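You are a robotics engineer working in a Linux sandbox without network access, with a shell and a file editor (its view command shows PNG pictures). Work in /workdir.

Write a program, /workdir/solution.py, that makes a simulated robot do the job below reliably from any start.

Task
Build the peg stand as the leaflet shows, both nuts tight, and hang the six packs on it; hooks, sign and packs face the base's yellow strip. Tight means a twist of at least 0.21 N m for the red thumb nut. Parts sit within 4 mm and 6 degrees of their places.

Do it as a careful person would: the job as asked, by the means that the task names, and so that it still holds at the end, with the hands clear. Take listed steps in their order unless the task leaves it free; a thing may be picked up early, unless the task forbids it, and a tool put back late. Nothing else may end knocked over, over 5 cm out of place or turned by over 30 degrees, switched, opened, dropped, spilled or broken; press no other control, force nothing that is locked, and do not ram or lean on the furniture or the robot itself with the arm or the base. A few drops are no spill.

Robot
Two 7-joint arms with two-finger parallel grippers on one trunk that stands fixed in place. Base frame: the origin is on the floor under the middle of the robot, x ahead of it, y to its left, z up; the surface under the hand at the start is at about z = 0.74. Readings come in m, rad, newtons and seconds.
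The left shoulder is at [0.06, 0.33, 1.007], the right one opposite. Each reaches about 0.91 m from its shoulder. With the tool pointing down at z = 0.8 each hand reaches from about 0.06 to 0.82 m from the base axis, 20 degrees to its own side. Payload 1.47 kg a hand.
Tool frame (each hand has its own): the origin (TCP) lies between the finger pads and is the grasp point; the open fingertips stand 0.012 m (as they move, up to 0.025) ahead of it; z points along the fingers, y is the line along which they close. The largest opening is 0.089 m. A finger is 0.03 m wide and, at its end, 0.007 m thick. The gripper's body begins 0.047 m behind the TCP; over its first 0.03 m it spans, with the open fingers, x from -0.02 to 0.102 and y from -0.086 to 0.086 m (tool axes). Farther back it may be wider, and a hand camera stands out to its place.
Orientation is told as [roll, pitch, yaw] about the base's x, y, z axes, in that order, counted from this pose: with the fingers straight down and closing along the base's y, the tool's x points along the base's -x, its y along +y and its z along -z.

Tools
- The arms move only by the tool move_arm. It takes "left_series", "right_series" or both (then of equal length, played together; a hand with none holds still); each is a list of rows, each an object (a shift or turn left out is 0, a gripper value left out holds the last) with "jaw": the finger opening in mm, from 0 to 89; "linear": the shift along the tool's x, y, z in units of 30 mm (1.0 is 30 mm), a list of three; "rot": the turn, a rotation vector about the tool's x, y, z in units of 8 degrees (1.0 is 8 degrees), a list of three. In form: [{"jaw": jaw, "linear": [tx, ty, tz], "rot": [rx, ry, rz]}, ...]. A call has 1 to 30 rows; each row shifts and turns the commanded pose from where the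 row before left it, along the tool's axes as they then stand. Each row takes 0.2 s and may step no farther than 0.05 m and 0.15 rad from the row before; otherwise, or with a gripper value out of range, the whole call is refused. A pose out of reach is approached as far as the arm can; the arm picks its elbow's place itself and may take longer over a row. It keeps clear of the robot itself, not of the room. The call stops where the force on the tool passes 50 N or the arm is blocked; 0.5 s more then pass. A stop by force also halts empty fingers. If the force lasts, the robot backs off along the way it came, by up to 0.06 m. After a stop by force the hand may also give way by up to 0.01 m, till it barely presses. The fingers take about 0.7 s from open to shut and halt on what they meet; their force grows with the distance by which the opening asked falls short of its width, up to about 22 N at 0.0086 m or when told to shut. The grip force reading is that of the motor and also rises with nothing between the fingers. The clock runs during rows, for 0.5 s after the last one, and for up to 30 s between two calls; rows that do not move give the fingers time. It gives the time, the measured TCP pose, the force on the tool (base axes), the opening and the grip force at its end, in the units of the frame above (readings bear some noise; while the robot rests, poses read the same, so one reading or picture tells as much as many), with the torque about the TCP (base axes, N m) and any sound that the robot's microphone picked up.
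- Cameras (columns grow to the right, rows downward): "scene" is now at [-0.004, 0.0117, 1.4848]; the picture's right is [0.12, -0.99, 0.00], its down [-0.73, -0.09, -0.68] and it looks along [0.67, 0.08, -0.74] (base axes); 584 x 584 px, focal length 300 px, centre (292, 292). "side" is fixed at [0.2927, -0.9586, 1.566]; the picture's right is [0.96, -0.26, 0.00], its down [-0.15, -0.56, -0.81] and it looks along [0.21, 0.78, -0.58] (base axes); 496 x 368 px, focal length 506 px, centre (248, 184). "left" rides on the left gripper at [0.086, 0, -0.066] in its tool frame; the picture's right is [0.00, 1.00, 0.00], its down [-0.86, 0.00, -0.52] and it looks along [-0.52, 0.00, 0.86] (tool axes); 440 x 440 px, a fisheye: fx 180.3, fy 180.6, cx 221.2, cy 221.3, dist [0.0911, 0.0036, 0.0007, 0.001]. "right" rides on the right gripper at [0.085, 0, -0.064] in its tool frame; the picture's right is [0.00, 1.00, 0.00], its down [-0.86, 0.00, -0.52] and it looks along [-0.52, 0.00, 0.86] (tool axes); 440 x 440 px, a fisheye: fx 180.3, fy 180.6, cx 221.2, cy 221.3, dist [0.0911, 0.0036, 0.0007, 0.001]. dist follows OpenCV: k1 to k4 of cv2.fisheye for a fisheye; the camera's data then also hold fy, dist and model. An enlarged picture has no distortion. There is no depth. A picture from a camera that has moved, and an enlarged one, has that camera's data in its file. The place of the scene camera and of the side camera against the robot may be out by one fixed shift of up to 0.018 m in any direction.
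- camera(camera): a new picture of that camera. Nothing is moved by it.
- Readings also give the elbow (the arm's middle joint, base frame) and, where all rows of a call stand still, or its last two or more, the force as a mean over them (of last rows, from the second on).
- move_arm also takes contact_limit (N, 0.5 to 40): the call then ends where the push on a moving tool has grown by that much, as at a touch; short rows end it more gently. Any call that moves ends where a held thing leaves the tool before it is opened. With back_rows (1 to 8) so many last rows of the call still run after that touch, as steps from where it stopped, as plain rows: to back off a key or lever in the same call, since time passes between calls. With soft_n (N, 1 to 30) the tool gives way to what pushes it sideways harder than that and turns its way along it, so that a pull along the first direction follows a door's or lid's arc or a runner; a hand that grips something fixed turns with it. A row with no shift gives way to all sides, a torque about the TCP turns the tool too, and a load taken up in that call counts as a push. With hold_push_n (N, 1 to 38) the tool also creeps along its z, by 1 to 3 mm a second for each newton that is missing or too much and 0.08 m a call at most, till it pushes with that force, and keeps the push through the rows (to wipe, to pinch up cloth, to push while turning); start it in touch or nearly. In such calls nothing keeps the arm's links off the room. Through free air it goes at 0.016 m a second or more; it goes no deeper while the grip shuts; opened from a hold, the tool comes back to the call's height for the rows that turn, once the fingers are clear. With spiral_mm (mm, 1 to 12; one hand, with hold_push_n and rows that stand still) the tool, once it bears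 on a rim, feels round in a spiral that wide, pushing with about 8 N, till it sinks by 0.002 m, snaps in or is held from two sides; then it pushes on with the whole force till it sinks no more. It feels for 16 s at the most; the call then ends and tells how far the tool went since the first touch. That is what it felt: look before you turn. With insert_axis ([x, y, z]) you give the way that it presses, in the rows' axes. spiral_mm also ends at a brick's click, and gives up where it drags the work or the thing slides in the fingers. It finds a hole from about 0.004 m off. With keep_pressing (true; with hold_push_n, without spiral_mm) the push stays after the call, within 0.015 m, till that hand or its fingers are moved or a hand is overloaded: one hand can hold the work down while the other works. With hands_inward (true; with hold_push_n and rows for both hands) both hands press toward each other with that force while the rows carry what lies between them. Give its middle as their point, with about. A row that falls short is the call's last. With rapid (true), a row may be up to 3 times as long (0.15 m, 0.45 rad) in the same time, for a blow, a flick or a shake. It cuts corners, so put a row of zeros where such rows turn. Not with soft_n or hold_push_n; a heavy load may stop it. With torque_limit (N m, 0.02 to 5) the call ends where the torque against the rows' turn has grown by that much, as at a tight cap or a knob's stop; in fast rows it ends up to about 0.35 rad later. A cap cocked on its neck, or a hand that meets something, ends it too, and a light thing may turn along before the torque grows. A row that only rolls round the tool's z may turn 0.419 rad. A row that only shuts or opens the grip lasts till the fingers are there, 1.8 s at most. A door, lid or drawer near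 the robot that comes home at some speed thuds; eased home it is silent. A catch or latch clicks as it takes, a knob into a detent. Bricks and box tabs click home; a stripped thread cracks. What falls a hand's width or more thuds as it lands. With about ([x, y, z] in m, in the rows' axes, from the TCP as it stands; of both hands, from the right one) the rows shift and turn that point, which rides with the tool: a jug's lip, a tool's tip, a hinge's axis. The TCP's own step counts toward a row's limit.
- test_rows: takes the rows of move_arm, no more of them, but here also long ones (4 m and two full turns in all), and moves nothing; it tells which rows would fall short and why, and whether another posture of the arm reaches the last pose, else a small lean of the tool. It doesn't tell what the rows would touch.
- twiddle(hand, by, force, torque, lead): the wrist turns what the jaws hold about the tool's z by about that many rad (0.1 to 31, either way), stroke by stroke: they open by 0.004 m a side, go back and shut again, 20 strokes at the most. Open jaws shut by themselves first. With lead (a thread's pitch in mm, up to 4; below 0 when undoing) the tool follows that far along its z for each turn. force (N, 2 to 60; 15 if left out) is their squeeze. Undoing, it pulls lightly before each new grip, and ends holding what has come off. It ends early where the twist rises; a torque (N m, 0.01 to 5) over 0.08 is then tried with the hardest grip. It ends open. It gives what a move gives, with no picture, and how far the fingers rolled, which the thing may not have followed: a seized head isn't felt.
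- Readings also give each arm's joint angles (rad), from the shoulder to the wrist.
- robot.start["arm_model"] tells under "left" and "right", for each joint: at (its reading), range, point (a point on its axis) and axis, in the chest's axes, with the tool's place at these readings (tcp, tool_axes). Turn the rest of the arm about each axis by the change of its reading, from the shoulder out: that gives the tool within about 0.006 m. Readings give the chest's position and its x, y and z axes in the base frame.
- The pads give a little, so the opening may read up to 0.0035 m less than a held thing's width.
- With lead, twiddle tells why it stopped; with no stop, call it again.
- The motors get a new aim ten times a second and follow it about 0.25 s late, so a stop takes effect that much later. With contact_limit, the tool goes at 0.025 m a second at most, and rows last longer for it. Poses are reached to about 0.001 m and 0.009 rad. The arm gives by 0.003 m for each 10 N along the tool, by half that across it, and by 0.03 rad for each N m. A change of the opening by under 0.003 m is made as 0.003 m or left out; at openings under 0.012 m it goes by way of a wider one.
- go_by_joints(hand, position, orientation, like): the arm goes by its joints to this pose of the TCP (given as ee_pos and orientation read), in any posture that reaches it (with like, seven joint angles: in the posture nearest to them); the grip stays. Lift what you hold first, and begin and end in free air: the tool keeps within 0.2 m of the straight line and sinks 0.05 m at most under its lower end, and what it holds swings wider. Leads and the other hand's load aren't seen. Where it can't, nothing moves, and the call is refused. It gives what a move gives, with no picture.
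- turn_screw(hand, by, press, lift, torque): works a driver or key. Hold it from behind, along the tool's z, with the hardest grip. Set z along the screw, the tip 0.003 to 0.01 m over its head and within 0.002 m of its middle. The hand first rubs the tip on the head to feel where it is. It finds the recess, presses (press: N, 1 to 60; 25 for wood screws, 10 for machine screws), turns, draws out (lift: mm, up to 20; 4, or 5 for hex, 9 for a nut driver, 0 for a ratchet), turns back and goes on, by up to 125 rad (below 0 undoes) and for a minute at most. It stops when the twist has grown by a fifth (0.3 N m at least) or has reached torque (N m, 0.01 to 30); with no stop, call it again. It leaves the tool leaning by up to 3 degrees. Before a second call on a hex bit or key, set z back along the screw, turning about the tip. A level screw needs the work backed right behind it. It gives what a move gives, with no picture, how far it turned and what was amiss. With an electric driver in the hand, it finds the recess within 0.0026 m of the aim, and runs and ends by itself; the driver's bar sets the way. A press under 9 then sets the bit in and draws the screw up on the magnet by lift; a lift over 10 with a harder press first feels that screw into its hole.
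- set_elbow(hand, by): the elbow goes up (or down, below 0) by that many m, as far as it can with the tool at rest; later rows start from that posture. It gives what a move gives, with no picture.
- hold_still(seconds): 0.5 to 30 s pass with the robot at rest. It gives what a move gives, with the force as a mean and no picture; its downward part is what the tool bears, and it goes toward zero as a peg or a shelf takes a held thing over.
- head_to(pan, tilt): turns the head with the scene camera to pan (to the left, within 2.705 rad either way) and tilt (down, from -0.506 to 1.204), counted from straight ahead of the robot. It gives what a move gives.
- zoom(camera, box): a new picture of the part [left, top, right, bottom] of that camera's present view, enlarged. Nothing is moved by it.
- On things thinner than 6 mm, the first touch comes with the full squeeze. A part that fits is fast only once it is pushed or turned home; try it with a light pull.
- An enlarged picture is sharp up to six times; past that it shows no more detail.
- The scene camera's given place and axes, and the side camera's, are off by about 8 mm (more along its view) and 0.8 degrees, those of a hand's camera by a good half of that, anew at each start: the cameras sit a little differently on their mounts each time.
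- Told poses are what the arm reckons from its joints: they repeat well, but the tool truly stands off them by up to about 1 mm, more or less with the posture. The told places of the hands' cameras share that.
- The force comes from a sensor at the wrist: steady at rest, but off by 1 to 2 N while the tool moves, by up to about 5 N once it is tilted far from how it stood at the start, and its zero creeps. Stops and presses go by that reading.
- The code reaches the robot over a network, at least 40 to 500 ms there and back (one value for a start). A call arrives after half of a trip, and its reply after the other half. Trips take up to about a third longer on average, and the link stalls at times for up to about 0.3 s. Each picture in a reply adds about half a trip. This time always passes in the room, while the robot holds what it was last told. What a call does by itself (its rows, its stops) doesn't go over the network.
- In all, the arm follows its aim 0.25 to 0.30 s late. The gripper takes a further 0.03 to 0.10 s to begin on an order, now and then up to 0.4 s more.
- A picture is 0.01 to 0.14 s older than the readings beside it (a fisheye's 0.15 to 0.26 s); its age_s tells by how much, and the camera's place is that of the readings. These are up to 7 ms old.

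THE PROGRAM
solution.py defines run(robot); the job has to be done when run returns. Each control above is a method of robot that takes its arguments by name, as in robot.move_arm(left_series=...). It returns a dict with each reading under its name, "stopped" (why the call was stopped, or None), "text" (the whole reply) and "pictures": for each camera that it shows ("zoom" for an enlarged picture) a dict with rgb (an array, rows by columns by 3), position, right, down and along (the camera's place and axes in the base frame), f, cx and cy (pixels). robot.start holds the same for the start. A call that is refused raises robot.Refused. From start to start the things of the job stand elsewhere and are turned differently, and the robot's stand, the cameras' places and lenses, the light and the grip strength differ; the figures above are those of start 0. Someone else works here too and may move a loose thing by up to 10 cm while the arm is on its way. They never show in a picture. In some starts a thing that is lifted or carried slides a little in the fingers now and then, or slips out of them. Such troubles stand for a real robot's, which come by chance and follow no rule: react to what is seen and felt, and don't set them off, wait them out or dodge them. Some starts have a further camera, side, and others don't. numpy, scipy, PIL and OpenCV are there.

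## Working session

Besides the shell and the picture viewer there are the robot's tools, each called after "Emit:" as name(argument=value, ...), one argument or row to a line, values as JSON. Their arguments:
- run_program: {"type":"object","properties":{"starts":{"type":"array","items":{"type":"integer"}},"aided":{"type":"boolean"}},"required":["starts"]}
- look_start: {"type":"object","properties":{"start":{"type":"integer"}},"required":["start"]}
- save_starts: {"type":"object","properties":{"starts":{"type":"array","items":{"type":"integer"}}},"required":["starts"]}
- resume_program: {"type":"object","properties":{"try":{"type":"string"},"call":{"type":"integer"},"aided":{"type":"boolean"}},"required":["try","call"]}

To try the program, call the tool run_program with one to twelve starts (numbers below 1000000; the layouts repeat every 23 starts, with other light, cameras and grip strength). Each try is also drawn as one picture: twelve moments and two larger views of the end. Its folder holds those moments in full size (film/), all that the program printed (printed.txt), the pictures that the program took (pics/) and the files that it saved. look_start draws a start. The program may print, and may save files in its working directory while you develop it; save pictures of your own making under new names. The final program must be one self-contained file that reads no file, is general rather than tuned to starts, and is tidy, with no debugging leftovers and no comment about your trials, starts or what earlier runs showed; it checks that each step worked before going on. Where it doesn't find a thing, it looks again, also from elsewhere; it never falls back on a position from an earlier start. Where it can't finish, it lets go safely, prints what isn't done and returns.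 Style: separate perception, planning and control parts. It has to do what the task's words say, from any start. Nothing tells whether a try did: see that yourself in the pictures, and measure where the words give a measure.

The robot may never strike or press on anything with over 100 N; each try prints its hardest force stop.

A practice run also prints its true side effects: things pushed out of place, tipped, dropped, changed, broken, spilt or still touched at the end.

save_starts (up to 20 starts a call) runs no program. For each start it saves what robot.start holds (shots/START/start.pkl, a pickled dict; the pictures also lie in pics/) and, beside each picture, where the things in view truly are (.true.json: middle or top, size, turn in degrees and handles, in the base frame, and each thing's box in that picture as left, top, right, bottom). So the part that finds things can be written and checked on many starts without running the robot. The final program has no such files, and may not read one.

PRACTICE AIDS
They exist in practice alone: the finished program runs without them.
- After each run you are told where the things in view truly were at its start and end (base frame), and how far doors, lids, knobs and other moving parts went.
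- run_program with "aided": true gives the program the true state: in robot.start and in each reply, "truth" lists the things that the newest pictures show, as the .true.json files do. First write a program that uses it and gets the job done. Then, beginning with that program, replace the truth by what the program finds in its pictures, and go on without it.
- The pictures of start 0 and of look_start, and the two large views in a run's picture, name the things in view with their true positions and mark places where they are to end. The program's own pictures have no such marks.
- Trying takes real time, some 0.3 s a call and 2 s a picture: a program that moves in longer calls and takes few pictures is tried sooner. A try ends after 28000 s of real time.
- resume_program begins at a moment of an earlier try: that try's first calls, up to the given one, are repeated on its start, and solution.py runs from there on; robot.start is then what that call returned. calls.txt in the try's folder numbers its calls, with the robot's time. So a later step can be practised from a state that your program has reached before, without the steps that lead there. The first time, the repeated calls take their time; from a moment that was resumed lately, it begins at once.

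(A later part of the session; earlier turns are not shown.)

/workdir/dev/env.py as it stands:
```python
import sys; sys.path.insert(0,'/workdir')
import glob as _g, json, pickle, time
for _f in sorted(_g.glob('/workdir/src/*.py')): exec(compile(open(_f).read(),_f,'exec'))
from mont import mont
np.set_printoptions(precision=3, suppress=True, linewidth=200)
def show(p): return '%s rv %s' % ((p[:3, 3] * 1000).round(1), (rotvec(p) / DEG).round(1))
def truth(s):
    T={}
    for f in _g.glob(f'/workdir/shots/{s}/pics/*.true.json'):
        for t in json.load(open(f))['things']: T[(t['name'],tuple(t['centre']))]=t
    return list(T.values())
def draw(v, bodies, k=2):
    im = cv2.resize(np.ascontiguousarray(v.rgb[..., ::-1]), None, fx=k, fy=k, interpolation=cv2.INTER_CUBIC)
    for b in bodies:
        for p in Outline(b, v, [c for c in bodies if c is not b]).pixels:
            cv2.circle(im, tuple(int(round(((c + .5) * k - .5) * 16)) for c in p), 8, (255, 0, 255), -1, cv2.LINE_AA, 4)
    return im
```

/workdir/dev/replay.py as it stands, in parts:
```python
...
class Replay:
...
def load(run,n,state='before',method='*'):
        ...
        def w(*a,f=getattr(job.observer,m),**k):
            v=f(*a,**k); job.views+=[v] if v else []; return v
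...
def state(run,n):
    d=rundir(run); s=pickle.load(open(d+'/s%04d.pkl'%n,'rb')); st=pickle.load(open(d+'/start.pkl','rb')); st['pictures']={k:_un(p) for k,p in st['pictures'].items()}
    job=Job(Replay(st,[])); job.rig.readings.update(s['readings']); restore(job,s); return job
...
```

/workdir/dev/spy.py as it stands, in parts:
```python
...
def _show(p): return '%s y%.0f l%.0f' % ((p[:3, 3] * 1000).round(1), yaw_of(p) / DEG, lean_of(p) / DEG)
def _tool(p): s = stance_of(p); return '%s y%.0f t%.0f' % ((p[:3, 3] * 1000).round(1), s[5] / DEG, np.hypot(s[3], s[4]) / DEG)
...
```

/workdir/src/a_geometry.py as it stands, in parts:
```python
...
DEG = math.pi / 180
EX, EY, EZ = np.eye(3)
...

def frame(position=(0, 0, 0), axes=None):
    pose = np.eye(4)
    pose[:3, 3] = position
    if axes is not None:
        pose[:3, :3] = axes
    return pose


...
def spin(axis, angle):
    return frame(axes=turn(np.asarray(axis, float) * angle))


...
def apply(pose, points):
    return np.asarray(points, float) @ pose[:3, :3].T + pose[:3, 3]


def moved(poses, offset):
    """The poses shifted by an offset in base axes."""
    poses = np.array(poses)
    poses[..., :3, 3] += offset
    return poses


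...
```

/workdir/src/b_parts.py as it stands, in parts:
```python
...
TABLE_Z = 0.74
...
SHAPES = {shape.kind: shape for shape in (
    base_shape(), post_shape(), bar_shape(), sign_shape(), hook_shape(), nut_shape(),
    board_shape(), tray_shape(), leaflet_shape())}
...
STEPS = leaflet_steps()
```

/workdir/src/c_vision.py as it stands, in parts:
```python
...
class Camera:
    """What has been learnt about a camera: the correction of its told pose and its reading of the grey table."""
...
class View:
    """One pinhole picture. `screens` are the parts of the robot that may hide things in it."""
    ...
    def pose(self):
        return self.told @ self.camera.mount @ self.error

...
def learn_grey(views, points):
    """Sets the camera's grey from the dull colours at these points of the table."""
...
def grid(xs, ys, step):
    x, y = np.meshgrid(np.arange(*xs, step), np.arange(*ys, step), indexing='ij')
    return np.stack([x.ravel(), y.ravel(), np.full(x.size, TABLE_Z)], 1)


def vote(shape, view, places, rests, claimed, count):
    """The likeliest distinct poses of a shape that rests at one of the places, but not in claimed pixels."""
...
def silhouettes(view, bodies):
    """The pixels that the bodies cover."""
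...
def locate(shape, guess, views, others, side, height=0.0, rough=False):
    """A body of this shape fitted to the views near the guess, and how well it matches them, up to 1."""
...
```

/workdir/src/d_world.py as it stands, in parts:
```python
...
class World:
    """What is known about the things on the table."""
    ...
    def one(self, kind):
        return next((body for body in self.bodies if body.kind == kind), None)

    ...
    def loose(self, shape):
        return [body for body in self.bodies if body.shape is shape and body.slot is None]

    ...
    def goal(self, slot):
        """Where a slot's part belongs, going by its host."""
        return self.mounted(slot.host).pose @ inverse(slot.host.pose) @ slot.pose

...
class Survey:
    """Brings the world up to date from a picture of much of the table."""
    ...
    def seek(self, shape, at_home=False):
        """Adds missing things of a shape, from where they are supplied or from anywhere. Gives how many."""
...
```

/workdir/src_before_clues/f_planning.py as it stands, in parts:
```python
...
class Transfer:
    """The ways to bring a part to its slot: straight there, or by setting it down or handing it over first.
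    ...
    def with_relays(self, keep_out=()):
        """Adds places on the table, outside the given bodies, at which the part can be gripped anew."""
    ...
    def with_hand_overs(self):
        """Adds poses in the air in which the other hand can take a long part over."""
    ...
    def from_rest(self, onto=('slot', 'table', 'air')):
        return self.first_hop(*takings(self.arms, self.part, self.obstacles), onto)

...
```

View /tmp/a.png

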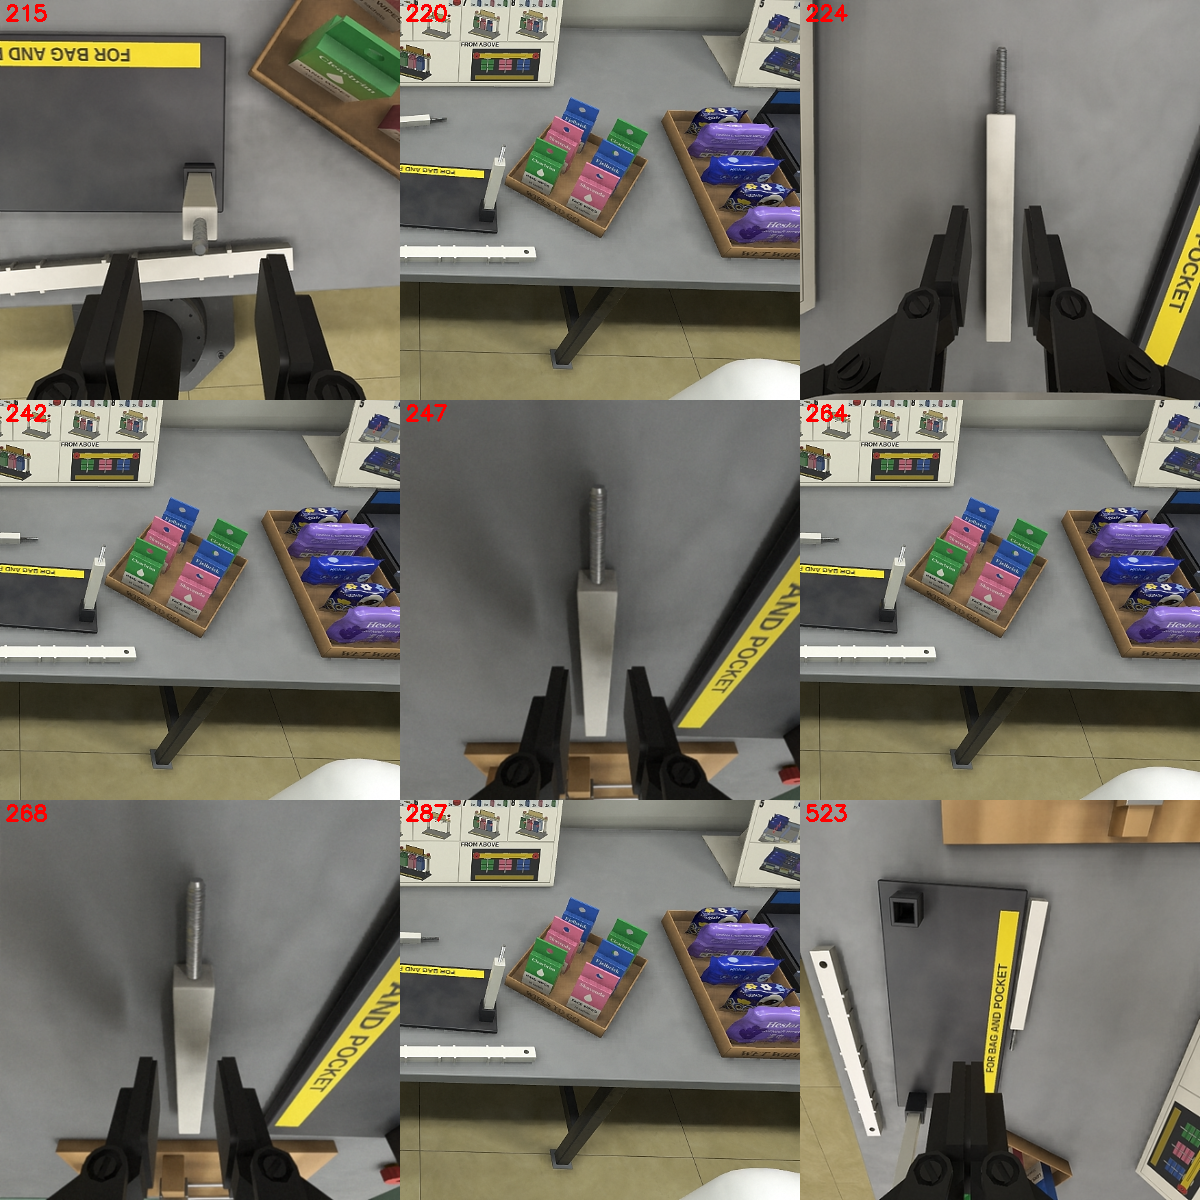

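```bash
cd /workdir && ls; ls dev; cat dev/t18.py; ls runs/026_start335/s0*.pkl | tr '\n' ' '; grep -E "^==|HOP|DRAG|MISHAP" runs/026_start335/log.txt | head -14 | cut -c1-200
```

```text
build.sh
dev
mk.sh
mont.py
pics
runs
shots
solution.py
src
src_before_clues
start0
col.py
dimfit.py
drop_poses.pkl
drops.py
e1.py
e10.py
e11.py
e2.py
e3.py
e4.py
e5.py
e6.py
e7.py
e8.py
e9.py
ed.py
env.py
errs.py
fake.py
lg.sh
m1.py
m2.py
m3.py
m4.py
m5.py
m6.py
maps.py
mv.py
p1.py
packs.py
pall.sh
replay.py
spy.py
stats.py
t1.py
t10.py
t11.py
t12.py
t13.py
t14.py
t15.py
t16.py
t17.py
t18.py
t19.py
t2.py
t20.py
t21.py
t22.py
t23.py
t3.py
t4.py
t5.py
t6.py
t7.py
t8.py
t9.py
unused.py
viz.py
worlds
x_chaos.py
x_drop.py
x_post.py
x_prep.py
xlib.py
ylib.py
# recoverability of parts lying anyhow: t18.py kinds seed count
exec(open('/workdir/dev/replay.py').read().replace("__name__=='__main__'","False"))
kinds=sys.argv[1].split(','); rng=np.random.default_rng(int(sys.argv[2])); N=int(sys.argv[3])
files=[f for r in (26,27,28) for f in _g.glob('/workdir/runs/%03d_start*/s0*.pkl'%r)]
res=collections.defaultdict(list)
for kind in kinds:
    n=0
    while n<N:
        f=files[rng.integers(len(files))]; d=f.split('/')[-2]; run='%d:%s'%(int(d[:3]),d[9:]); num=int(f[-8:-4])
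        s=pickle.load(open(f,'rb')); todo=[k for k in range(1,16) if all(b[2]!=k for b in s['bodies'])]
        if not todo or STEPS[todo[0]].shape.kind!=kind or (todo[0]==1): continue
        job=state(run,num); w=job.world; arms=job.rig.arms; slot=STEPS[todo[0]]
        if not w.loose(slot.shape): continue
        part=w.loose(slot.shape)[0]; w.bodies=[b for b in w.bodies if b is part or b.slot or b.shape is not part.shape]
        r=n%len(part.shape.rests)
        for _ in range(50):
            share=rng.random(); p=part.middle*share+(1-share)*w.goal(slot)[:3,3]+rng.normal(size=3)*0.05
            pose=moved(spin(EZ,rng.uniform(0,7))@part.shape.rests[r],w.on_floor([p])[0])
            if part.at(raised(pose,.001)).clearance(w.others(part))>0 and w.room_map([])[cells(p)]>0.02: break
        else: continue
        part.pose=pose; n+=1; t0=time.time()
        hop=plan_step(w,arms,slot); out='hop' if hop else 'nudge' if plan_nudge(w,arms,part) else 'NONE'
        cost=Transfer(w,arms,part,slot,w.goal(slot)).with_relays().with_hand_overs().from_rest()[0] if hop and hop.onto!='slot' else 0
        res[kind,r].append((out,cost,time.time()-t0))
        if not hop: print('  ',out,kind,r,run,num,_show(pose),'take %.1f'%takings(arms,part,w.others(part)+[TABLE])[1].min(),'clear %.0f'%(1000*part.clearance([b for b in w.others(part) if b.kind not in FLOORS])))
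for k,v in sorted(res.items()): print(k,dict(collections.Counter(x[0] for x in v)),'costs',[int(x[1]) for x in v if x[0]=='hop'],'t %.0f'%np.mean([x[2] for x in v]))
runs/026_start335/s0061.pkl runs/026_start335/s0084.pkl runs/026_start335/s0106.pkl runs/026_start335/s0128.pkl runs/026_start335/s0158.pkl runs/026_start335/s0189.pkl runs/026_start335/s0221.pkl runs/026_start335/s0247.pkl runs/026_start335/s0279.pkl runs/026_start335/s0311.pkl runs/026_start335/s0342.pkl runs/026_start335/s0371.pkl runs/026_start335/s0401.pkl runs/026_start335/s0434.pkl runs/026_start335/s0464.pkl runs/026_start335/s0500.pkl runs/026_start335/s0528.pkl runs/026_start335/s0558.pkl runs/026_start335/s0590.pkl runs/026_start335/s0622.pkl == left post  #61 150s cpu 29s
 HOP left sign [562.3 -31.4 740. ] y-95 l0 -> [595. 505. 740.] y180 l0 table grip [ 0.   0.  40.5] y0 t0 w3 c0.0 cpu 35
== left post  #84 192s cpu 36s
 DRAG [691.5 -26.7 740. ] y87 l0 -> [541.5 -26.7 740. ] y87 l0
== left post  #106 236s cpu 40s
 DRAG [587.9 -28.7 740. ] y88 l0 -> [542.9 -28.7 740. ] y88 l0
== left post  #128 275s cpu 42s
 HOP left post [782.7 296.6 752. ] y-177 l0 -> [ 509.5 -158.4  750. ] y179 l0 slot grip [  4.5   0.  140.4] y0 t20 w16 c0.0 cpu 43
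== right post  #158 325s cpu 44s
 HOP left post [784.7 207.  752. ] y-177 l0 -> [514.8 101.8 750. ] y179 l0 slot grip [  4.5   0.  140.4] y0 t20 w16 c0.0 cpu 44
== right post  #189 390s cpu 46s
 HOP left post [510.8 101.3 750.1] y90 l1 -> [515.2 101.9 750. ] y89 l0 slot grip [  0.    0.  141.2] y0 t0 w16 c0.0 cpu 46
== cross bar  #221 437s cpu 47s
 HOP right bar [429.5 -86.2 740. ] y92 l0 -> [510.9 -27.6 895. ] y90 l0 slot grip [ 0.   0.  26.8] y0 t0 w25 c0.0 cpu 47
```

```bash
cd /workdir && cat > dev/t24.py <<'E'
# relay loop of layout 13
exec(open('/workdir/dev/replay.py').read().replace("__name__=='__main__'","False"))
job=state('26:335',158); w=job.world; arms=job.rig.arms; slot=STEPS[2]
part=w.loose(slot.shape)[0]
print([(b.kind,_show(b.pose)) for b in w.bodies if b.kind not in ('pack','hook')])
for p0,yaw in (((0.72,0.10),-95),((0.69,0.12),-100),((0.70,0.05),-70)):
    part.pose=moved(spin(EZ,yaw*DEG)@part.shape.rests[1],np.r_[p0,TABLE_Z]); print('start',_show(part.pose), part.middle)
    for k in range(5):
        t=Transfer(w,arms,part,slot,w.goal(slot)); c0,h0=t.from_rest(); c,hop=t.with_relays().with_hand_overs().from_rest()
        print('  direct %.1f  cost %.1f'%(c0,c),hop.arm.name,hop.onto,_show(hop.target),apply(hop.target,part.shape.middle),'grip',_tool(hop.grip.pose),hop.grip.cost)
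        if hop.onto=='slot' or c>50: break
        part.pose=hop.target
E
python3 dev/t24.py
```

```text
[('base', '[551.9 -29.1 740. ] y89 l0'), ('board', '[703.1 250.6 740. ] y-89 l0'), ('tray', '[ 611.  -336.5  740. ] y54 l0'), ('leaflet', '[ 862.2 -128.   740.5] y-90 l30'), ('post', '[ 509.1 -158.2  750. ] y89 l0'), ('post', '[784.7 207.  752. ] y-87 l0'), ('bar', '[429.5 -86.2 740. ] y92 l0'), ('sign', '[594.7 505.2 740.5] y-180 l0'), ('nut', '[459.5 231.3 741. ] y-58 l0'), ('nut', '[658.7 413.4 741.1] y-76 l0')]
start [727.9 190.2 748. ] y-95 l90 [0.7 0.1 0.7]
  direct 5.7  cost 5.7 right slot [514.8 101.8 750. ] y179 l0 [0.5 0.1 0.8] grip [ 23.    0.  114.4] y0 t58 1.3833333333333333
start [705.7 209.1 748. ] y-100 l90 [0.7 0.1 0.7]
  direct 4.9  cost 4.9 right slot [514.8 101.8 750. ] y179 l0 [0.5 0.1 0.8] grip [ 23.    0.  114.4] y0 t58 1.3833333333333333
start [669. 135. 748.] y-70 l90 [0.7 0.1 0.7]
  direct inf  cost 10.7 left table [680.   55.5 748. ] y61 l90 [ 0.7 -0.   0.7] grip [25.5  0.  90.7] y0 t110 1.3833333333333333
  direct 4.9  cost 4.9 right slot [514.8 101.8 750. ] y179 l0 [0.5 0.1 0.8] grip [ 23.    0.  114.4] y0 t58 1.3833333333333333
```

```bash
cd /workdir && cat > dev/t25.py <<'E'
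exec(open('/workdir/dev/replay.py').read().replace("__name__=='__main__'","False"))
job=state('26:335',158); w=job.world; arms=job.rig.arms; slot=STEPS[2]
d='runs/031_start519/pics/'
def pic(n):
    j=json.load(open(d+'%03d_zoom.json'%n)); j['rgb']=cv2.imread(d+'%03d_zoom.png'%n)[...,::-1].copy(); return j
print({k:v for k,v in pic(247).items() if k!='rgb'})
for n in (224,247,268,291,314,338,360,379,399,421,444,467):
    p=pic(n); print(n,np.array(p['position']),np.array(p['along']))
part=w.loose(slot.shape)[0]
for a,b in ((219,220),(241,242),(263,264),(286,287),(309,310),(332,333),(354,355),(374,375),(394,395),(416,417),(439,440),(462,463),(481,482)):
    l,r=pic(a),pic(b); cam=Camera('scene'); v=View(cam,{**l,'rgb':np.hstack([l['rgb'],r['rgb']])})
    learn_grey([v], grid((0.45, 0.8), (-0.25, 0.25), 0.01))
    ww=World(); Survey(ww,v).seek(SHAPES['base']); 
    off=w.one('base').position-ww.one('base').position
    poses=vote(part.shape,v,grid((0.6,0.8),(-0.15,0.2),0.006),part.shape.rests[1:],silhouettes(v,ww.bodies),3)
    bs=max((locate(part.shape,g,[v],ww.bodies,9) for g in poses),key=lambda x:x[1])
    print(a,bs[0].middle+off,_show(bs[0].pose),bs[1], 'axis',bs[0].pose[:3,2])
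E
python3 dev/t25.py
```

```text
{'position': [0.6909, -0.1113, 0.8392], 'right': [-1.0, -0.0044, 0.0061], 'down': [0.0015, 0.6781, 0.7349], 'along': [-0.0074, 0.7349, -0.6781], 'f': 296.1, 'cx': 210.5, 'cy': 251.5, 'age_s': 0.201}
224 [ 0.7 -0.1  0.9] [-0.   0.2 -1. ]
247 [ 0.7 -0.1  0.8] [-0.   0.7 -0.7]
268 [ 0.7 -0.1  0.8] [ 0.   0.7 -0.7]
291 [ 0.7 -0.1  0.8] [-0.   0.7 -0.7]
314 [ 0.7 -0.1  0.8] [ 0.   0.7 -0.7]
338 [ 0.7 -0.1  0.8] [-0.   0.7 -0.7]
360 [ 0.7 -0.1  0.8] [ 0.   0.7 -0.7]
379 [ 0.7 -0.1  0.8] [-0.   0.7 -0.7]
399 [ 0.7 -0.1  0.8] [ 0.   0.7 -0.7]
421 [ 0.7 -0.1  0.8] [ 0.   0.7 -0.7]
444 [ 0.7 -0.1  0.8] [ 0.   0.7 -0.7]
467 [ 0.7 -0.2  0.8] [-0.   0.9 -0.5]
219 [ 0.7 -0.   0.7] [731.3  75.6 748. ] y-85 l90 0.8418367346938775 axis [ 0.1 -1.   0. ]
241 [0.7 0.  0.7] [707.6 -48.5 748. ] y88 l90 0.5834470391611393 axis [0. 1. 0.]
263 [0.7 0.  0.7] [714.1  93.8 748.1] y-92 l90 0.6078285065436967 axis [-0.1 -1.   0. ]
286 [0.7 0.  0.7] [713.   94.4 748. ] y-91 l90 0.5855684092702325 axis [-0. -1.  0.]
309 [0.7 0.  0.7] [699.6  92.1 748. ] y-93 l90 0.803921568627451 axis [-0. -1.  0.]
332 [0.7 0.  0.7] [706.4 -50.7 748. ] y89 l90 0.6064519175307618 axis [0. 1. 0.]
354 [0.7 0.  0.7] [706.1 -51.  748. ] y89 l90 0.6033396632514066 axis [0. 1. 0.]
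374 [0.7 0.  0.7] [706.1 -51.4 748. ] y89 l90 0.5994525816705492 axis [0.1 1.  0. ]
394 [0.7 0.  0.7] [707.4 -51.7 748. ] y89 l90 0.5984049093784746 axis [0. 1. 0.]
416 [0.7 0.  0.7] [706.3 -51.3 748. ] y89 l90 0.6024923403229978 axis [0. 1. 0.]
439 [0.7 0.  0.7] [714.4  93.9 748. ] y-93 l90 0.5913806519664305 axis [-0.1 -1.   0. ]
462 [0.7 0.  0.7] [714.8  91.  748. ] y-93 l90 0.6028876503308613 axis [-0.1 -1.   0. ]
481 [0.6 0.  0.7] [647.5 105.7 748. ] y-95 l90 0.8745343668883772 axis [-0.1 -1.   0. ]
```

```bash
cd /workdir && sed -i 's/for p0,yaw in .*/for p0,yaw in (((0.695,0.0),-90),((0.69,0.01),-91),((0.70,-0.01),-90),((0.72,-0.015),-85)):/' dev/t24.py && python3 dev/t24.py | cut -c1-200
```

```text
[('base', '[551.9 -29.1 740. ] y89 l0'), ('board', '[703.1 250.6 740. ] y-89 l0'), ('tray', '[ 611.  -336.5  740. ] y54 l0'), ('leaflet', '[ 862.2 -128.   740.5] y-90 l30'), ('post', '[ 509.1 -158.2  
start [695.   90.5 748. ] y-90 l90 [0.7 0.  0.7]
  direct 4.9  cost 4.9 right slot [514.8 101.8 750. ] y179 l0 [0.5 0.1 0.8] grip [ 23.    0.  114.4] y0 t58 1.3833333333333333
start [691.6 100.5 748. ] y-91 l90 [0.7 0.  0.7]
  direct 4.9  cost 4.9 right slot [514.8 101.8 750. ] y179 l0 [0.5 0.1 0.8] grip [ 23.    0.  114.4] y0 t58 1.3833333333333333
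start [700.   80.5 748. ] y-90 l90 [ 0.7 -0.   0.7]
  direct 4.9  cost 4.9 right slot [514.8 101.8 750. ] y179 l0 [0.5 0.1 0.8] grip [ 23.    0.  114.4] y0 t58 1.3833333333333333
start [712.1  75.2 748. ] y-85 l90 [ 0.7 -0.   0.7]
  direct 5.2  cost 5.2 right slot [514.8 101.8 750. ] y179 l0 [0.5 0.1 0.8] grip [ 23.    0.  114.4] y0 t58 1.3833333333333333
```

```bash
cd /workdir && sed -i 's/part.pose=hop.target/part.pose=raised(hop.target,-0.001)/; s/np.r_\[p0,TABLE_Z\]/np.r_[p0,TABLE_Z-0.001]/; s/for p0,yaw in .*/for p0,yaw in (((0.695,0.0),-90),):/' dev/t24.py && python3 dev/t24.py | cut -c1-200; sed -n 1,298p src/a_geometry.py | sed -n '95,298p'
```

```text
[('base', '[551.9 -29.1 740. ] y89 l0'), ('board', '[703.1 250.6 740. ] y-89 l0'), ('tray', '[ 611.  -336.5  740. ] y54 l0'), ('leaflet', '[ 862.2 -128.   740.5] y-90 l30'), ('post', '[ 509.1 -158.2  
start [695.   90.5 747. ] y-90 l90 [0.7 0.  0.7]
  direct 5.1  cost 5.1 right slot [514.8 101.8 750. ] y179 l0 [0.5 0.1 0.8] grip [ 23.    0.  114.4] y0 t58 1.3833333333333333

def blend(a, b, share):
    return frame(a[:3, 3] + share * (b[:3, 3] - a[:3, 3]),
                 a[:3, :3] @ turn(share * twist_between(a, b)[3:]))


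def yaw_of(pose):
    return math.atan2(pose[1, 0], pose[0, 0])


def lean_of(pose):
    return math.acos(np.clip(pose[2, 2], -1, 1))


def wrap(angle):
    return (angle + math.pi) % (2 * math.pi) - math.pi


def separation(poses, boxes, bodies, far=0.03):
    """For each pose, how far the boxes that it carries stay from the bodies (at most `far`)."""
    poses = np.reshape(poses, (-1, 4, 4))
    least = np.full(len(poses), far)
    if not bodies:
        return least
    axes_b = np.concatenate([np.broadcast_to(b.pose[:3, :3], (len(b.shape.solids), 3, 3)) for b in bodies])
    centre_b = np.concatenate([apply(b.pose, b.shape.solids.mean(1)) for b in bodies])
    half_b = np.concatenate([np.ptp(b.shape.solids, axis=1) / 2 for b in bodies])
    extent_b = np.einsum('mij,mj->mi', np.abs(axes_b), half_b)
    half_a = np.ptp(boxes, axis=1) / 2
    for first in range(0, len(poses), 500):
        axes_a = poses[first:first + 500, :3, :3]
        centre_a = np.einsum('pij,kj->pki', axes_a, boxes.mean(1)) + poses[first:first + 500, None, :3, 3]
        extent_a = np.einsum('pij,kj->pki', np.abs(axes_a), half_a) + far
        near = np.flatnonzero(np.all((centre_b - extent_b < (centre_a + extent_a).max((0, 1)))
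                                     & (centre_b + extent_b > (centre_a - extent_a).min((0, 1))), 1))
        p, k, m = np.nonzero(np.all(np.abs(centre_a[:, :, None] - centre_b[near])
                                    < extent_a[:, :, None] + extent_b[near], -1))
        m = near[m]
        between = np.einsum('nij,ni->nj', axes_a[p], centre_b[m] - centre_a[p, k])
        sides_b = np.einsum('nij,nik->nkj', axes_a[p], axes_b[m])
        crossed = np.cross(np.eye(3)[:, None], sides_b[:, None]).reshape(-1, 9, 3)
        lines = np.concatenate([np.broadcast_to(np.eye(3), sides_b.shape), sides_b, crossed], 1)
        length = np.linalg.norm(lines, axis=2)
        apart = (np.abs(lines @ between[..., None]) - np.abs(lines) @ half_a[k, :, None]
                 - np.abs(lines @ sides_b.swapaxes(1, 2)) @ half_b[m, :, None])[..., 0]
        np.minimum.at(least, first + p, np.where(length > 0.01, apart / (length + 1e-9), -1.0).max(1))
    return least


Mark = collections.namedtuple('Mark', 'colour point weight face other_face')


class Shape:
    """A thing's solid boxes, points on its edges and coloured marks. Given in mm, kept in m."""

    def __init__(self, kind, colour=None, folds=1, pitch=2.0, settling=0.0):
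        self.kind, self.colour, self.folds, self.pitch, self.settling = kind, colour, folds, pitch, settling * DEG
        self.points = np.zeros((0, 3))
        self.tangents = np.zeros((0, 3))
        self.radii = np.zeros(0)
        self.solids = np.zeros((0, 2, 3))
        self.marks = []
        self.rests, self.rockings, self.grips = [np.eye(4)], [], []

    def middle(self):
        return (self.solids[:, 0].min(0) + self.solids[:, 1].max(0)) / 2

    def radius(self):
        return np.linalg.norm(self.solids[:, 1].max(0) - self.middle)

    def corners(self):
        picks = np.array(list(itertools.product((0, 1), repeat=3)))
        return self.solids[:, picks, range(3)].reshape(-1, 3)

    def _add(self, points, tangents, radii=0.0):
        self.points = np.vstack([self.points, points * MM])
        self.tangents = np.vstack([self.tangents, np.broadcast_to(tangents, points.shape)])
        self.radii = np.r_[self.radii, np.broadcast_to(radii, len(points)) * MM]

    def line(self, a, b, radius=0.0):
        a, b = np.array(a, float), np.array(b, float)
        length = np.linalg.norm(b - a)
        if length > 4.3:
            count = int(np.clip(length / self.pitch + 0.3, 2, 40))
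            along = np.linspace(1.2 / length, 1 - 1.2 / length, count)
            self._add(a + along[:, None] * (b - a), unit(b - a), radius)

    def rectangle(self, xs, ys, z):
        corners = [(xs[i], ys[j], z) for i, j in ((0, 0), (1, 0), (1, 1), (0, 1), (0, 0))]
        for a, b in zip(corners, corners[1:]):
            self.line(a, b)

    def rod(self, a, b, radius):
        for side in (-radius, radius):
            self.line(a, b, side)

    def circle(self, centre, axis, radius, count=24):
        u = unit(np.cross(axis, EX if abs(axis[0]) < 0.9 else EY))
        v = np.cross(unit(axis), u)
        angle = np.arange(count)[:, None] * 2 * math.pi / count
        self._add(centre + radius * (np.cos(angle) * u + np.sin(angle) * v),
                  np.cos(angle) * v - np.sin(angle) * u)

    def solid(self, xs, ys, zs):
        self.solids = np.vstack([self.solids, [np.sort([xs, ys, zs]).T * MM]])

    def box(self, xs, ys, zs, foot=True):
        self.solid(xs, ys, zs)
        self.edges(xs, ys, zs, foot)

    def edges(self, xs, ys, zs, foot=True):
        for z in zs if foot else zs[1:]:
            self.rectangle(xs, ys, z)
        for x, y in itertools.product(xs, ys):
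            self.line((x, y, zs[0]), (x, y, zs[1]))

    def socket(self, x, y, outer, inner, zs):
        """An upright square tube."""
        self.edges((x - outer, x + outer), (y - outer, y + outer), zs, foot=False)
        self.rectangle((x - inner, x + inner), (y - inner, y + inner), zs[1])
        for side in (-1, 1):
            self.solid((x + side * inner, x + side * outer), (y - outer, y + outer), zs)
            self.solid((x - outer, x + outer), (y + side * inner, y + side * outer), zs)

    def mark(self, colour, points, weight=1.0, face=(0, 0, 0), other_face=(0, 0, 0)):
        """Points that show a colour (or, with a negative weight, do not).

        With faces given they count only where just one of the two is turned to the camera.
        """
        points = np.reshape(list(points), (-1, 3))
        self.marks += [Mark(colour, p * MM, weight / len(points), face, other_face) for p in points]

    def paint(self, colour, xs, ys, zs, weight=1.0, halo=4.0):
        """Marks a box as coloured, and the space just beyond its silhouette as not."""
        spans = np.array([xs, ys, zs], float)
        inner = [np.linspace(a + 2, b - 2, int(np.clip((b - a) / 20 + 1.5, 2, 6))) if b - a > 6
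                 else [(a + b) / 2] for a, b in spans]
        self.mark(colour, itertools.product(*inner), weight)
        for i, j in itertools.combinations(range(3), 2) if halo else ():
            for a, b in itertools.product((-1, 1), repeat=2):
                places = list(inner)
                places[i], places[j] = [spans[i, max(a, 0)] + a * halo], [spans[j, max(b, 0)] + b * halo]
                self.mark(colour, itertools.product(*places), -weight * len(inner[3 - i - j]) / 20,
                          a * np.eye(3)[i], b * np.eye(3)[j])

    def lying(self, *turns):
        """Its poses when it lies turned like this on a level surface, over the origin."""
        return [moved(pose, -np.r_[apply(pose, self.middle)[:2], apply(pose, self.corners())[:, 2].min()])
                for pose in turns]

    def include(self, other, offset):
        """Adds another shape at an offset (m)."""
        self.points = np.vstack([self.points, other.points + offset])
        self.tangents = np.vstack([self.tangents, other.tangents])
        self.radii = np.r_[self.radii, other.radii]
        self.solids = np.vstack([self.solids, other.solids + offset])
        self.marks += [mark._replace(point=mark.point + offset) for mark in other.marks]

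    def levelled(self, pose):
        """The pose tipped about the middle into one of the rests, if it is within the settling angle of it."""
        for rest in self.rests:
            up = pose[:3, :3] @ rest[2, :3]
            if (angle := math.acos(np.clip(up[2], -1, 1))) < self.settling:
                tip = turn(np.cross(up, EZ) / np.sinc(angle / math.pi))
                return frame(apply(pose, self.middle), tip @ pose[:3, :3]) @ frame(-self.middle)
        return pose

    def twins(self, pose):
        """The poses in which it looks the same as in this one."""
        if self.kind == 'bar' and pose[2, 2] < 0:
            pose = pose @ frame(self.middle) @ spin(EX, math.pi) @ frame(-self.middle)
        if self.folds > 4 and abs(pose[2, 2]) < 0.99:
            pose = pose @ spin(EZ, math.atan2(pose[2, 1], pose[2, 0]))
        return np.array([pose @ spin(EZ, 2 * math.pi * k / self.folds) for k in range(self.folds)])


class Body:
    """A shape at a pose in the base frame.

    `slot` is its place in the stand once it is mounted; it has `strayed` if it was dropped or pushed from its pose.
    """

    def __init__(self, shape, pose=None):
        self.shape, self.kind, self.pose, self.slot, self.strayed = shape, shape.kind, pose, None, False

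    def at(self, pose):
        return Body(self.shape, pose)

    @property
    def position(self):
        return self.pose[:3, 3]

    @property
    def middle(self):
        return apply(self.pose, self.shape.middle)

    @property
    def corners(self):
        return apply(self.pose, self.shape.corners())

    def clearance(self, bodies, far=0.03):
        return separation(self.pose, self.shape.solids, bodies, far)[0]
```

```bash
cd /workdir && sed -i 's/-0.001/-0.002/g' dev/t24.py && python3 dev/t24.py | cut -c1-200 | tail -n +2; grep -h -A12 "HOP.* table" runs/02[6-9]_start*/log.txt | grep -E "HOP|conta=" | cut -c1-150 | head -30
```

```text
start [695.   90.5 746. ] y-90 l90 [0.7 0.  0.7]
  direct inf  cost 10.7 right table [680.   55.5 748. ] y61 l90 [ 0.7 -0.   0.7] grip [ 26.1   0.  107.5] y0 t74 1.3833333333333333
  direct inf  cost 9.9 right table [680.   55.5 748. ] y61 l90 [ 0.7 -0.   0.7] grip [ 24.2   0.  100. ] y0 t90 1.1333333333333333
  direct inf  cost 9.9 right table [680.   55.5 748. ] y61 l90 [ 0.7 -0.   0.7] grip [ 24.2   0.  100. ] y0 t90 1.1333333333333333
  direct inf  cost 9.9 right table [680.   55.5 748. ] y61 l90 [ 0.7 -0.   0.7] grip [ 24.2   0.  100. ] y0 t90 1.1333333333333333
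  direct inf  cost 9.9 right table [680.   55.5 748. ] y61 l90 [ 0.7 -0.   0.7] grip [ 24.2   0.  100. ] y0 t90 1.1333333333333333
 HOP left nut [738.4 153.6 739.3] y113 l0 -> [410.   0. 740.] y112 l0 table grip [ 0.  0. 28.] y0 t0 w28 c0.0 cpu 54
   #330 616s L 5 conta=6 [738.1 152.4 767.5] y114 t0 F[-0.1 -0.1  1. ] w41.9 J[ 0.2  1.1  0.2  0.9 -0.2  1.1 -0.8]  
   #331 616s L 1 conta=6 [739.1 152.4 766.9] y113 t0 F[ 0.1 -0.4  1. ] w41.9 J[ 0.2  1.1  0.2  0.9 -0.2  1.1 -0.8]  
   #332 617s L 1 conta=6 [739.2 152.5 767.2] y113 t0 F[ 0.  -0.2  0.9] w41.9 J[ 0.2  1.1  0.2  0.9 -0.2  1.1 -0.8]  
   #338 630s L 7 conta=4 [410.2  -0.4 771.4] y113 t0 F[ 0.1 -0.3  0.9] w26.9 J[ 0.3  0.4  0.5  2.2 -0.3  0.6 -0.2]  
 HOP left nut [325.7 288.7 753.7] y-3 l90 -> [418. 110. 753.] y-29 l90 table grip [18.   0.  15.5] y180 t90 w28 c0.5 cpu 56
   #311 674s L 7 conta=6 [308.6 288.7 771.5] y178 t3 F[0.9 0.2 0.4] w39.2 J[ 0.  -0.3  0.2  3.1  0.2  0.3  0. ]  
   #315 680s L 7 conta=8 [308.1 288.5 834.5] y178 t3 F[0.9 0.1 0. ] w40.3 J[ 0.  -0.6  0.2  3.   0.2  0.7  0. ]  
   #316 682s L 7 conta=8 [308.8 288.8 864.9] y178 t3 F[ 0.6  0.  -0.2] w40.3 J[ 0.  -0.7  0.2  3.   0.2  0.8  0. ]  
 HOP left nut [326.  292.2 754.5] y178 l91 -> [418. 110. 753.] y-29 l90 table grip [18.7  0.  10.7] y180 t105 w28 c0.5 cpu 71
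   #342 743s L 7 conta=6 [314.6 291.8 773.5] y177 t12 F[ 0.8 -0.1  0.2] w40.0 J[-0.  -0.1  0.1  2.8  0.1  0.7  0. ]  
   #343 744s L 1 conta=6 [314.4 292.7 773.2] y176 t12 F[ 0.8 -0.2  0.1] w40.3 J[-0.  -0.1  0.1  2.8  0.1  0.7  0. ]  
   #348 753s L 7 conta=4 [407.  109.4 775.2] y-180 t15 F[ 0.8 -0.3  0.1] w28.1 J[0.2 0.3 0.3 2.3 0.  0.8 0.5]  
   #349 755s L 3 conta=4 [407.1 109.1 773.6] y-180 t15 F[ 0.5 -0.1  0.4] w28.1 J[0.2 0.3 0.3 2.2 0.  0.8 0.5] row 3: TOUCH 
 HOP left nut [417.3 107.3 754.7] y-0 l90 -> [350.   0. 746.] y68 l0 table grip [18.2  0.  21. ] y0 t60 w28 c0.5 cpu 86
   #377 826s L 7 conta=6 [395.4 107.5 774.1] y-2 t28 F[ 0.6 -0.1  0.2] w39.6 J[ 0.3  0.1  0.3  2.6 -1.6  0.3 -1.1]  
   #378 828s L 1 conta=6 [396.5 107.5 773.4] y-2 t28 F[ 0.6 -0.1  0.3] w39.6 J[ 0.3  0.1  0.3  2.6 -1.7  0.3 -1. ]  
   #379 829s L 1 conta=6 [395.4 107.5 773. ] y-1 t28 F[0.6 0.  0.3] w39.6 J[ 0.3  0.1  0.3  2.6 -1.6  0.3 -1. ]  
   #384 840s L 7 conta=4 [356.9  17.  770.1] y67 t60 F[ 0.3 -0.6 -0.1] w27.4 J[ 0.2  0.5  0.2  2.3  1.3  1.  -2.7]  
 HOP left green [543.5 165.4 801.8] y104 l2 -> [350.   0. 740.] y90 l0 table grip [ 0.   0.5 88.1] y90 t0 w55 c0.0 cpu 120
   #659 1445s L 11 conta=6 [540.8 164.7 889.2] y-165 t2 F[ 1.9 -0.9 -0.2] w67.0 J[ 0.2  0.2  0.2  2.  -0.1  0.9  0.6]  
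   #660 1446s L 1 conta=6 [540.7 164.7 890.6] y-165 t2 F[ 1.9 -0.9 -0.4] w67.3 J[ 0.2  0.2  0.2  2.  -0.1  0.9  0.6]  
   #661 1447s L 1 conta=6 [540.6 164.6 889.5] y-165 t2 F[ 2.  -1.  -0.4] w67.3 J[ 0.2  0.2  0.2  2.  -0.1  0.9  0.6]  
 HOP left nut [751.8 223.2 756.5] y97 l180 -> [460.   0. 756.] y90 l180 table grip [  0.    0.  -13.5] y0 t180 w28 c0.5 cpu 67
   #369 708s L 5 conta=6 [751.3 222.4 770.2] y-83 t0 F[-0.5 -0.1  0.1] w39.2 J[ 0.3  1.1 -0.2  0.9  0.2  1.1  1.7]  
   #374 720s L 7 conta=4 [459.8  -0.4 772. ] y-90 t0 F[-0.2  0.   0.2] w27.6 J[ 0.7  0.5  0.   2.1 -0.   0.6  2.3]  
   #375 722s L 3 conta=4 [460.9  -0.  770.4] y-90 t0 F[-0.7  0.   0.5] w27.6 J[ 0.7  0.5  0.   2.  -0.   0.6  2.3] row 3: TOUCH 
 HOP left nut [460.    0.1 754.6] y-143 l180 -> [469.    6.9 759. ] y31 l90 table grip [ 13.2   0.  -11.7] y180 t120 w28 c1.0 cpu 86
   #404 783s L 6 conta=6 [452.4  -4.8 766.4] y-143 t60 F[-1.1 -0.6  2. ] w39.6 J[ 0.4  0.9  0.8  1.9 -1.6  1.6  2.6]  
   #405 784s L 1 conta=6 [452.2  -3.5 766.4] y-143 t60 F[-0.5 -0.9  0.9] w39.6 J[ 0.4  0.9  0.8  1.9 -1.6  1.6  2.6]  
```

```bash
cd /workdir && sed -n '300,503p' src/c_vision.py; cat dev/ed.py
```

```text
            line = Outline(body, view, others)
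            if len(line.index) < 4:
                continue
            moves = twists @ line.jacobians(body.pose)[0].T
            span = int(min(np.abs(moves).max(), 120)) + 2
            blur = max(moves.std() / 6, 1.0)
            profile = ramp(line.profiles(span)[1], 0.5, 0.4).astype(np.float32)
            profile = cv2.dilate(profile, np.ones((1, 2 * int(blur / 2) + 1), np.uint8))
            profile = cv2.GaussianBlur(profile, (2 * int(1.5 * blur) + 1, 1), blur / 2)
            columns = np.clip(np.rint(moves).astype(int) + span, 0, 2 * span)
            merit += profile[np.arange(len(profile)), columns].sum(1)
            total += len(profile)
        poses = nudged(body.pose, twists)
        merit = merit / total - 0.01 * shrink * (SCATTER ** 2) @ freedom.any(0)
        best = np.argsort(-merit)[:400]
        body.pose = poses[best[np.argmax(merit[best] + 0.5 * likeness(body.shape, poses[best], views, others))]]


def refine(body, freedom, views, others):
    """Moves a body within the freedom to where it matches the views best. Gives its pose."""
    snap(body, freedom, views, others)
    fit([body], [freedom / 3], views, [b for b in others if b is not body], reach=(0.6, 0.5), view_play=play())
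    return body.pose


def reconsider(body, near, far, views, others, margin, drops=(0.0,)):
    """Moves a body within the far play, but only to where it matches clearly better than within the near one.

    The far play is tried from as many starts as there are drops (m) below the body's pose.
    """
    others = [other for other in others if other is not body]
    believed, rivals = body.at(body.pose), [body.at(raised(body.pose, -drop)) for drop in drops]
    for rival in rivals:
        snap(rival, far, views, others)
    support, *supports = (fit([each], [near], views, others, view_play=play())[0] for each in (believed, *rivals))
    if max(supports) > support + margin:
        body.pose = rivals[np.argmax(supports)].pose


def learn_grey(views, points):
    """Sets the camera's grey from the dull colours at these points of the table."""
    pixels = [view.project(points) for view in views]
    colours = np.vstack([view.sample(p[view.shows(p)]) for view, p in zip(views, pixels)])
    colours = colours[np.ptp(colours, axis=1) < 0.25 * colours.max(1)]
    order = np.argsort(colours.sum(1))
    views[0].camera.grey = np.median(colours[order[len(order) // 2:len(order) * 3 // 4]], axis=0)


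def grid(xs, ys, step):
    x, y = np.meshgrid(np.arange(*xs, step), np.arange(*ys, step), indexing='ij')
    return np.stack([x.ravel(), y.ravel(), np.full(x.size, TABLE_Z)], 1)


def vote(shape, view, places, rests, claimed, count):
    """The likeliest distinct poses of a shape that rests at one of the places, but not in claimed pixels."""
    main = np.array([mark.point for mark in shape.marks if mark.weight > 0 and mark.colour == shape.colour])
    free = view.colour(shape.colour) * ~claimed
    steps = 4 * int(np.clip(shape.radius / 0.007, 4, 24))
    poses = [np.zeros((0, 4, 4))]
    size = 1 + 2 * int(0.4 * np.ptp(main, axis=0).max() * view.f / np.linalg.norm(view.pose[:3, 3] - places.mean(0)))
    around = cv2.blur(free, (size, size))
    for rest in rests:
        repeats = shape.folds if abs(rest[2, 2]) > 0.99 else 1
        near = places[view.sample(view.project(places + apply(rest, main).mean(0) * EZ), around) > 0.03]
        for yaw in np.arange(steps // repeats) * 2 * math.pi / steps:
            turned = spin(EZ, yaw) @ rest
            pixels = view.project(near[:, None] + apply(turned, main[np.linspace(0, len(main) - 1, 7).astype(int)]))
            likely = near[(view.sample(pixels, free) * view.shows(pixels)).mean(1) > 0.45]
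            poses.append(moved(np.tile(turned, (len(likely), 1, 1)), likely))
    poses = np.concatenate(poses)
    merit, chosen = likeness(shape, poses, [view]) + 0.12 * (poses[:, 2, 2] > 0.99), []
    middles = poses[:, :3, :3] @ shape.middle + poses[:, :3, 3]
    while len(chosen) < count and len(poses) and merit.max() > 0.2:
        best = merit.argmax()
        chosen.append(poses[best])
        alike = np.einsum('nij,ij->n', poses[:, :3, :3], poses[best, :3, :3]) > 2.4
        merit[alike & (np.linalg.norm(middles - middles[best], axis=1) < 0.025)] = 0
    return chosen


def silhouettes(view, bodies):
    """The pixels that the bodies cover."""
    mask = np.zeros(view.rgb.shape[:2], np.uint8)
    for body in bodies:
        corners = apply(body.pose, body.shape.corners()).reshape(-1, 8, 3)
        for box in corners[((corners - view.pose[:3, 3]) @ view.pose[:3, 2]).min(1) > 0.01]:
            cv2.fillConvexPoly(mask, cv2.convexHull(np.rint(view.project(box)).astype(np.int32)), 1)
    return mask > 0


def grown(mask, pixels):
    return cv2.dilate(mask.astype(np.uint8), np.ones((2 * pixels + 1,) * 2, np.uint8)) > 0


def locate(shape, guess, views, others, side, height=0.0, rough=False):
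    """A body of this shape fitted to the views near the guess, and how well it matches them, up to 1."""
    body = Body(shape, guess)
    if rough:
        snap(body, level_play(body, side, height), views, others, rounds=1)
    snap(body, level_play(body, side, height), views, others)
    support = fit([body], [level_play(body, side / 2, height / 2)], views, others, view_play=play())[0]
    merit = support if shape.colour == 'steel' else (support + 2 * likeness(shape, body.pose, views, others)[0]) / 3
    return body.at(shape.levelled(body.pose)), max(merit, support) if shape.kind in ('post', 'bar') else merit


def free_play(shape, shift):
    """Play in all six ways that moves the shape's ends by about so many mm."""
    extent = np.ptp(shape.corners(), axis=0)
    angles = np.minimum(2.5 * shift * MM / np.sqrt((extent ** 2).sum() - extent ** 2) / DEG, 20)
    return play(shift, shift, shift, *angles, frame(shape.middle))


class Stencil:
    """Compares very many poses of a shape at once with the edges in some views."""

    def __init__(self, shape, views, point, random):
        picks = random.permutation(len(shape.points))[:80]
        self.views, self.point = views, point
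        self.points, self.tangents, self.radii = (
            column[picks].T.astype(np.float32) for column in (shape.points, shape.tangents, shape.radii))
        self.sides = Rotation.random(150, random_state=random).apply(EZ)
        self.in_sight = np.array([(self.radii != 0) | ~hidden(shape.points[picks], side, [Body(shape, UP)], -0.2 * MM)
                                  for side in self.sides])

    def match(self, poses, blur):
        """For each pose, how much nearer than by chance its edges lie to edges in the views, up to 1."""
        found, sought = np.zeros((2, len(poses)))
        for view in self.views:
            spread = max(blur * view.f / np.linalg.norm(view.pose[:3, 3] - self.point), 1.0)
            maps = [np.exp(-(distance / spread) ** 2) for distance in view.edge_distances]
            maps = np.array([near - 0.6 * cv2.blur(near, (int(6 * spread) + 9,) * 2) for near in maps])
            for first in range(0, len(poses), 3000):
                part = slice(first, first + 3000)
                seen = (inverse(view.pose) @ poses[part]).astype(np.float32)
                x, y, z = (seen[:, :3, :3] @ self.points + seen[:, :3, 3:]).swapaxes(0, 1)
                dx, dy, dz = (seen[:, :3, :3] @ self.tangents).swapaxes(0, 1)
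                du, dv = dx - x / z * dz, dy - y / z * dz
                length = np.hypot(du, dv) + 1e-6
                u = (x - dv / length * self.radii) / z * view.f + view.centre[0]
                v = (y + du / length * self.radii) / z * view.f + view.centre[1]
                way = np.rint(np.arctan2(du, -dv) * (DIRECTIONS / math.pi)).astype(int) % DIRECTIONS
                side = (-np.einsum('nij,ni->nj', seen[:, :3, :3], seen[:, :3, 3]) @ self.sides.T).argmax(1)
                weight = self.in_sight[side] * np.minimum(length, 1)
                pixels = (np.clip(c + 0.5, 0, size - 1).astype(int) for c, size in zip((v, u), view.size[::-1]))
                found[part] += (maps[(way, *pixels)] * weight).sum(1)
                sought[part] += weight.sum(1)
        return found / (sought + 1e-9)


def scatter(shape, point, sight, random, count=250000):
    """Random poses of a thing that is seen, perhaps just by one end, along a line over a point of the floor.

    Flat poses come more often than steep ones, and so do the shape's rests.
    """
    axes, resting = Rotation.random(count, random_state=random).as_matrix(), random.random(count) < 0.08
    rests = random.choice(shape.rests, resting.sum())[:, :3, :3]
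    axes[resting] = turn(random.uniform(0, 2 * math.pi, (len(rests), 1)) * EZ) @ rests
    half_height = np.abs(axes[:, 2]) @ np.ptp(shape.corners(), axis=0) / 2
    heights = 0.8 * half_height + random.uniform(-0.015, 0.025, count)
    aside = random.normal(size=(count, 3)) * (1, 1, 0) * (4 * MM + shape.radius / 5)
    aside += np.outer(half_height * random.uniform(-1, 1, count) ** 3, sight / sight[2] - EZ)
    poses = np.tile(np.eye(4), (count, 1, 1))
    poses[:, :3, :3] = axes
    poses[:, :3, 3] = point + np.outer(heights, sight / sight[2]) + aside - axes @ shape.middle
    return poses[resting | (random.random(count) < 0.1 + half_height.min() / half_height)]


def any_pose(shape, views, point, others, novelty, random, guesses=()):
    """Finds a thing that lies anyhow near a point: random poses climb toward the best match.

    `novelty` rates points by how much the scene has changed there, and the guesses are tried as well.
    Gives the body and its merit.
    """
    stencil = Stencil(shape, views, point, random)
    barriers = [TABLE] + [body for body in others if body.kind != 'post' or shape.kind == 'post']
    inner = random.permutation([mark.point for mark in shape.marks if mark.weight > 0])[:16]

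    def merits(poses, blur):
        fresh = novelty(inner @ poses[:, :3, :3].swapaxes(1, 2) + poses[:, None, :3, 3]).mean(1)
        return 2 * stencil.match(poses, blur) + 0.5 * likeness(shape, poses, views) + 0.3 * fresh

    def sunk(poses, allowed):
        return np.maximum(-separation(poses, shape.solids, barriers, MM) - allowed, 0)

    poses = scatter(shape, point, unit(views[0].pose[:3, 3] - point), random)
    poses = poses[np.argsort(-merits(poses, 2 * MM + shape.radius / 14))]
    shifts = np.geomspace(2 + shape.radius / MM / 16, 0.8, 5)
    for keep, brood, shift in zip((2500, 1000, 300, 100, 40), (20, 30, 60, 100, 150), shifts):
        twists = random.normal(size=(keep, brood, 6)) * random.random((keep, brood, 1))
        twists[:, 0] = 0
        young = nudged(poses[:keep, None], twists @ free_play(shape, 1.3 * shift).T)
        merit = merits(young.reshape(-1, 4, 4), shift * MM).reshape(keep, brood)
        poses = young[np.arange(keep), merit.argmax(1)]
        poses = poses[np.argsort(30 * sunk(poses, (2 + shift) * MM) - merit.max(1))]
    found = []
    for pose in [*guesses, *poses]:
        if len(found) < 8 and all(np.abs(apply(pose - body.pose, inner)).max() > 3 * MM for body, _ in found):
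            body = Body(shape, pose)
            support = fit([body], [free_play(shape, 1.5)], views, others, view_play=play())[0]
            colour = likeness(shape, body.pose, views, others)[0]
            colour = {'steel': support, 'white': min(colour, support)}.get(shape.colour, colour)
            found.append((body, (2 * support + colour) / 3 - 20 * sunk(body.pose, 2 * MM)[0]))
    body, merit = found[np.argmax([merit + 0.06 * (k < len(guesses)) for k, (_, merit) in enumerate(found)])]
    return body.at(shape.levelled(body.pose)), merit
def sub(f,a,b,n=1):
    import glob
    f=glob.glob('/workdir/src/%s*.py'%f)[0] if len(f)==1 else f
    s=open(f).read(); assert s.count(a)>=1,(f,a); assert n==0 or s.count(a)==1,('many',f,a); open(f,'w').write(s.replace(a,b))
def between(f,a,b,new):
    import glob
    f=glob.glob('/workdir/src/%s*.py'%f)[0] if len(f)==1 else f
    s=open(f).read(); i=s.index(a); j=s.index(b,i+1) if b else len(s); open(f,'w').write(s[:i]+new+s[j:])
```

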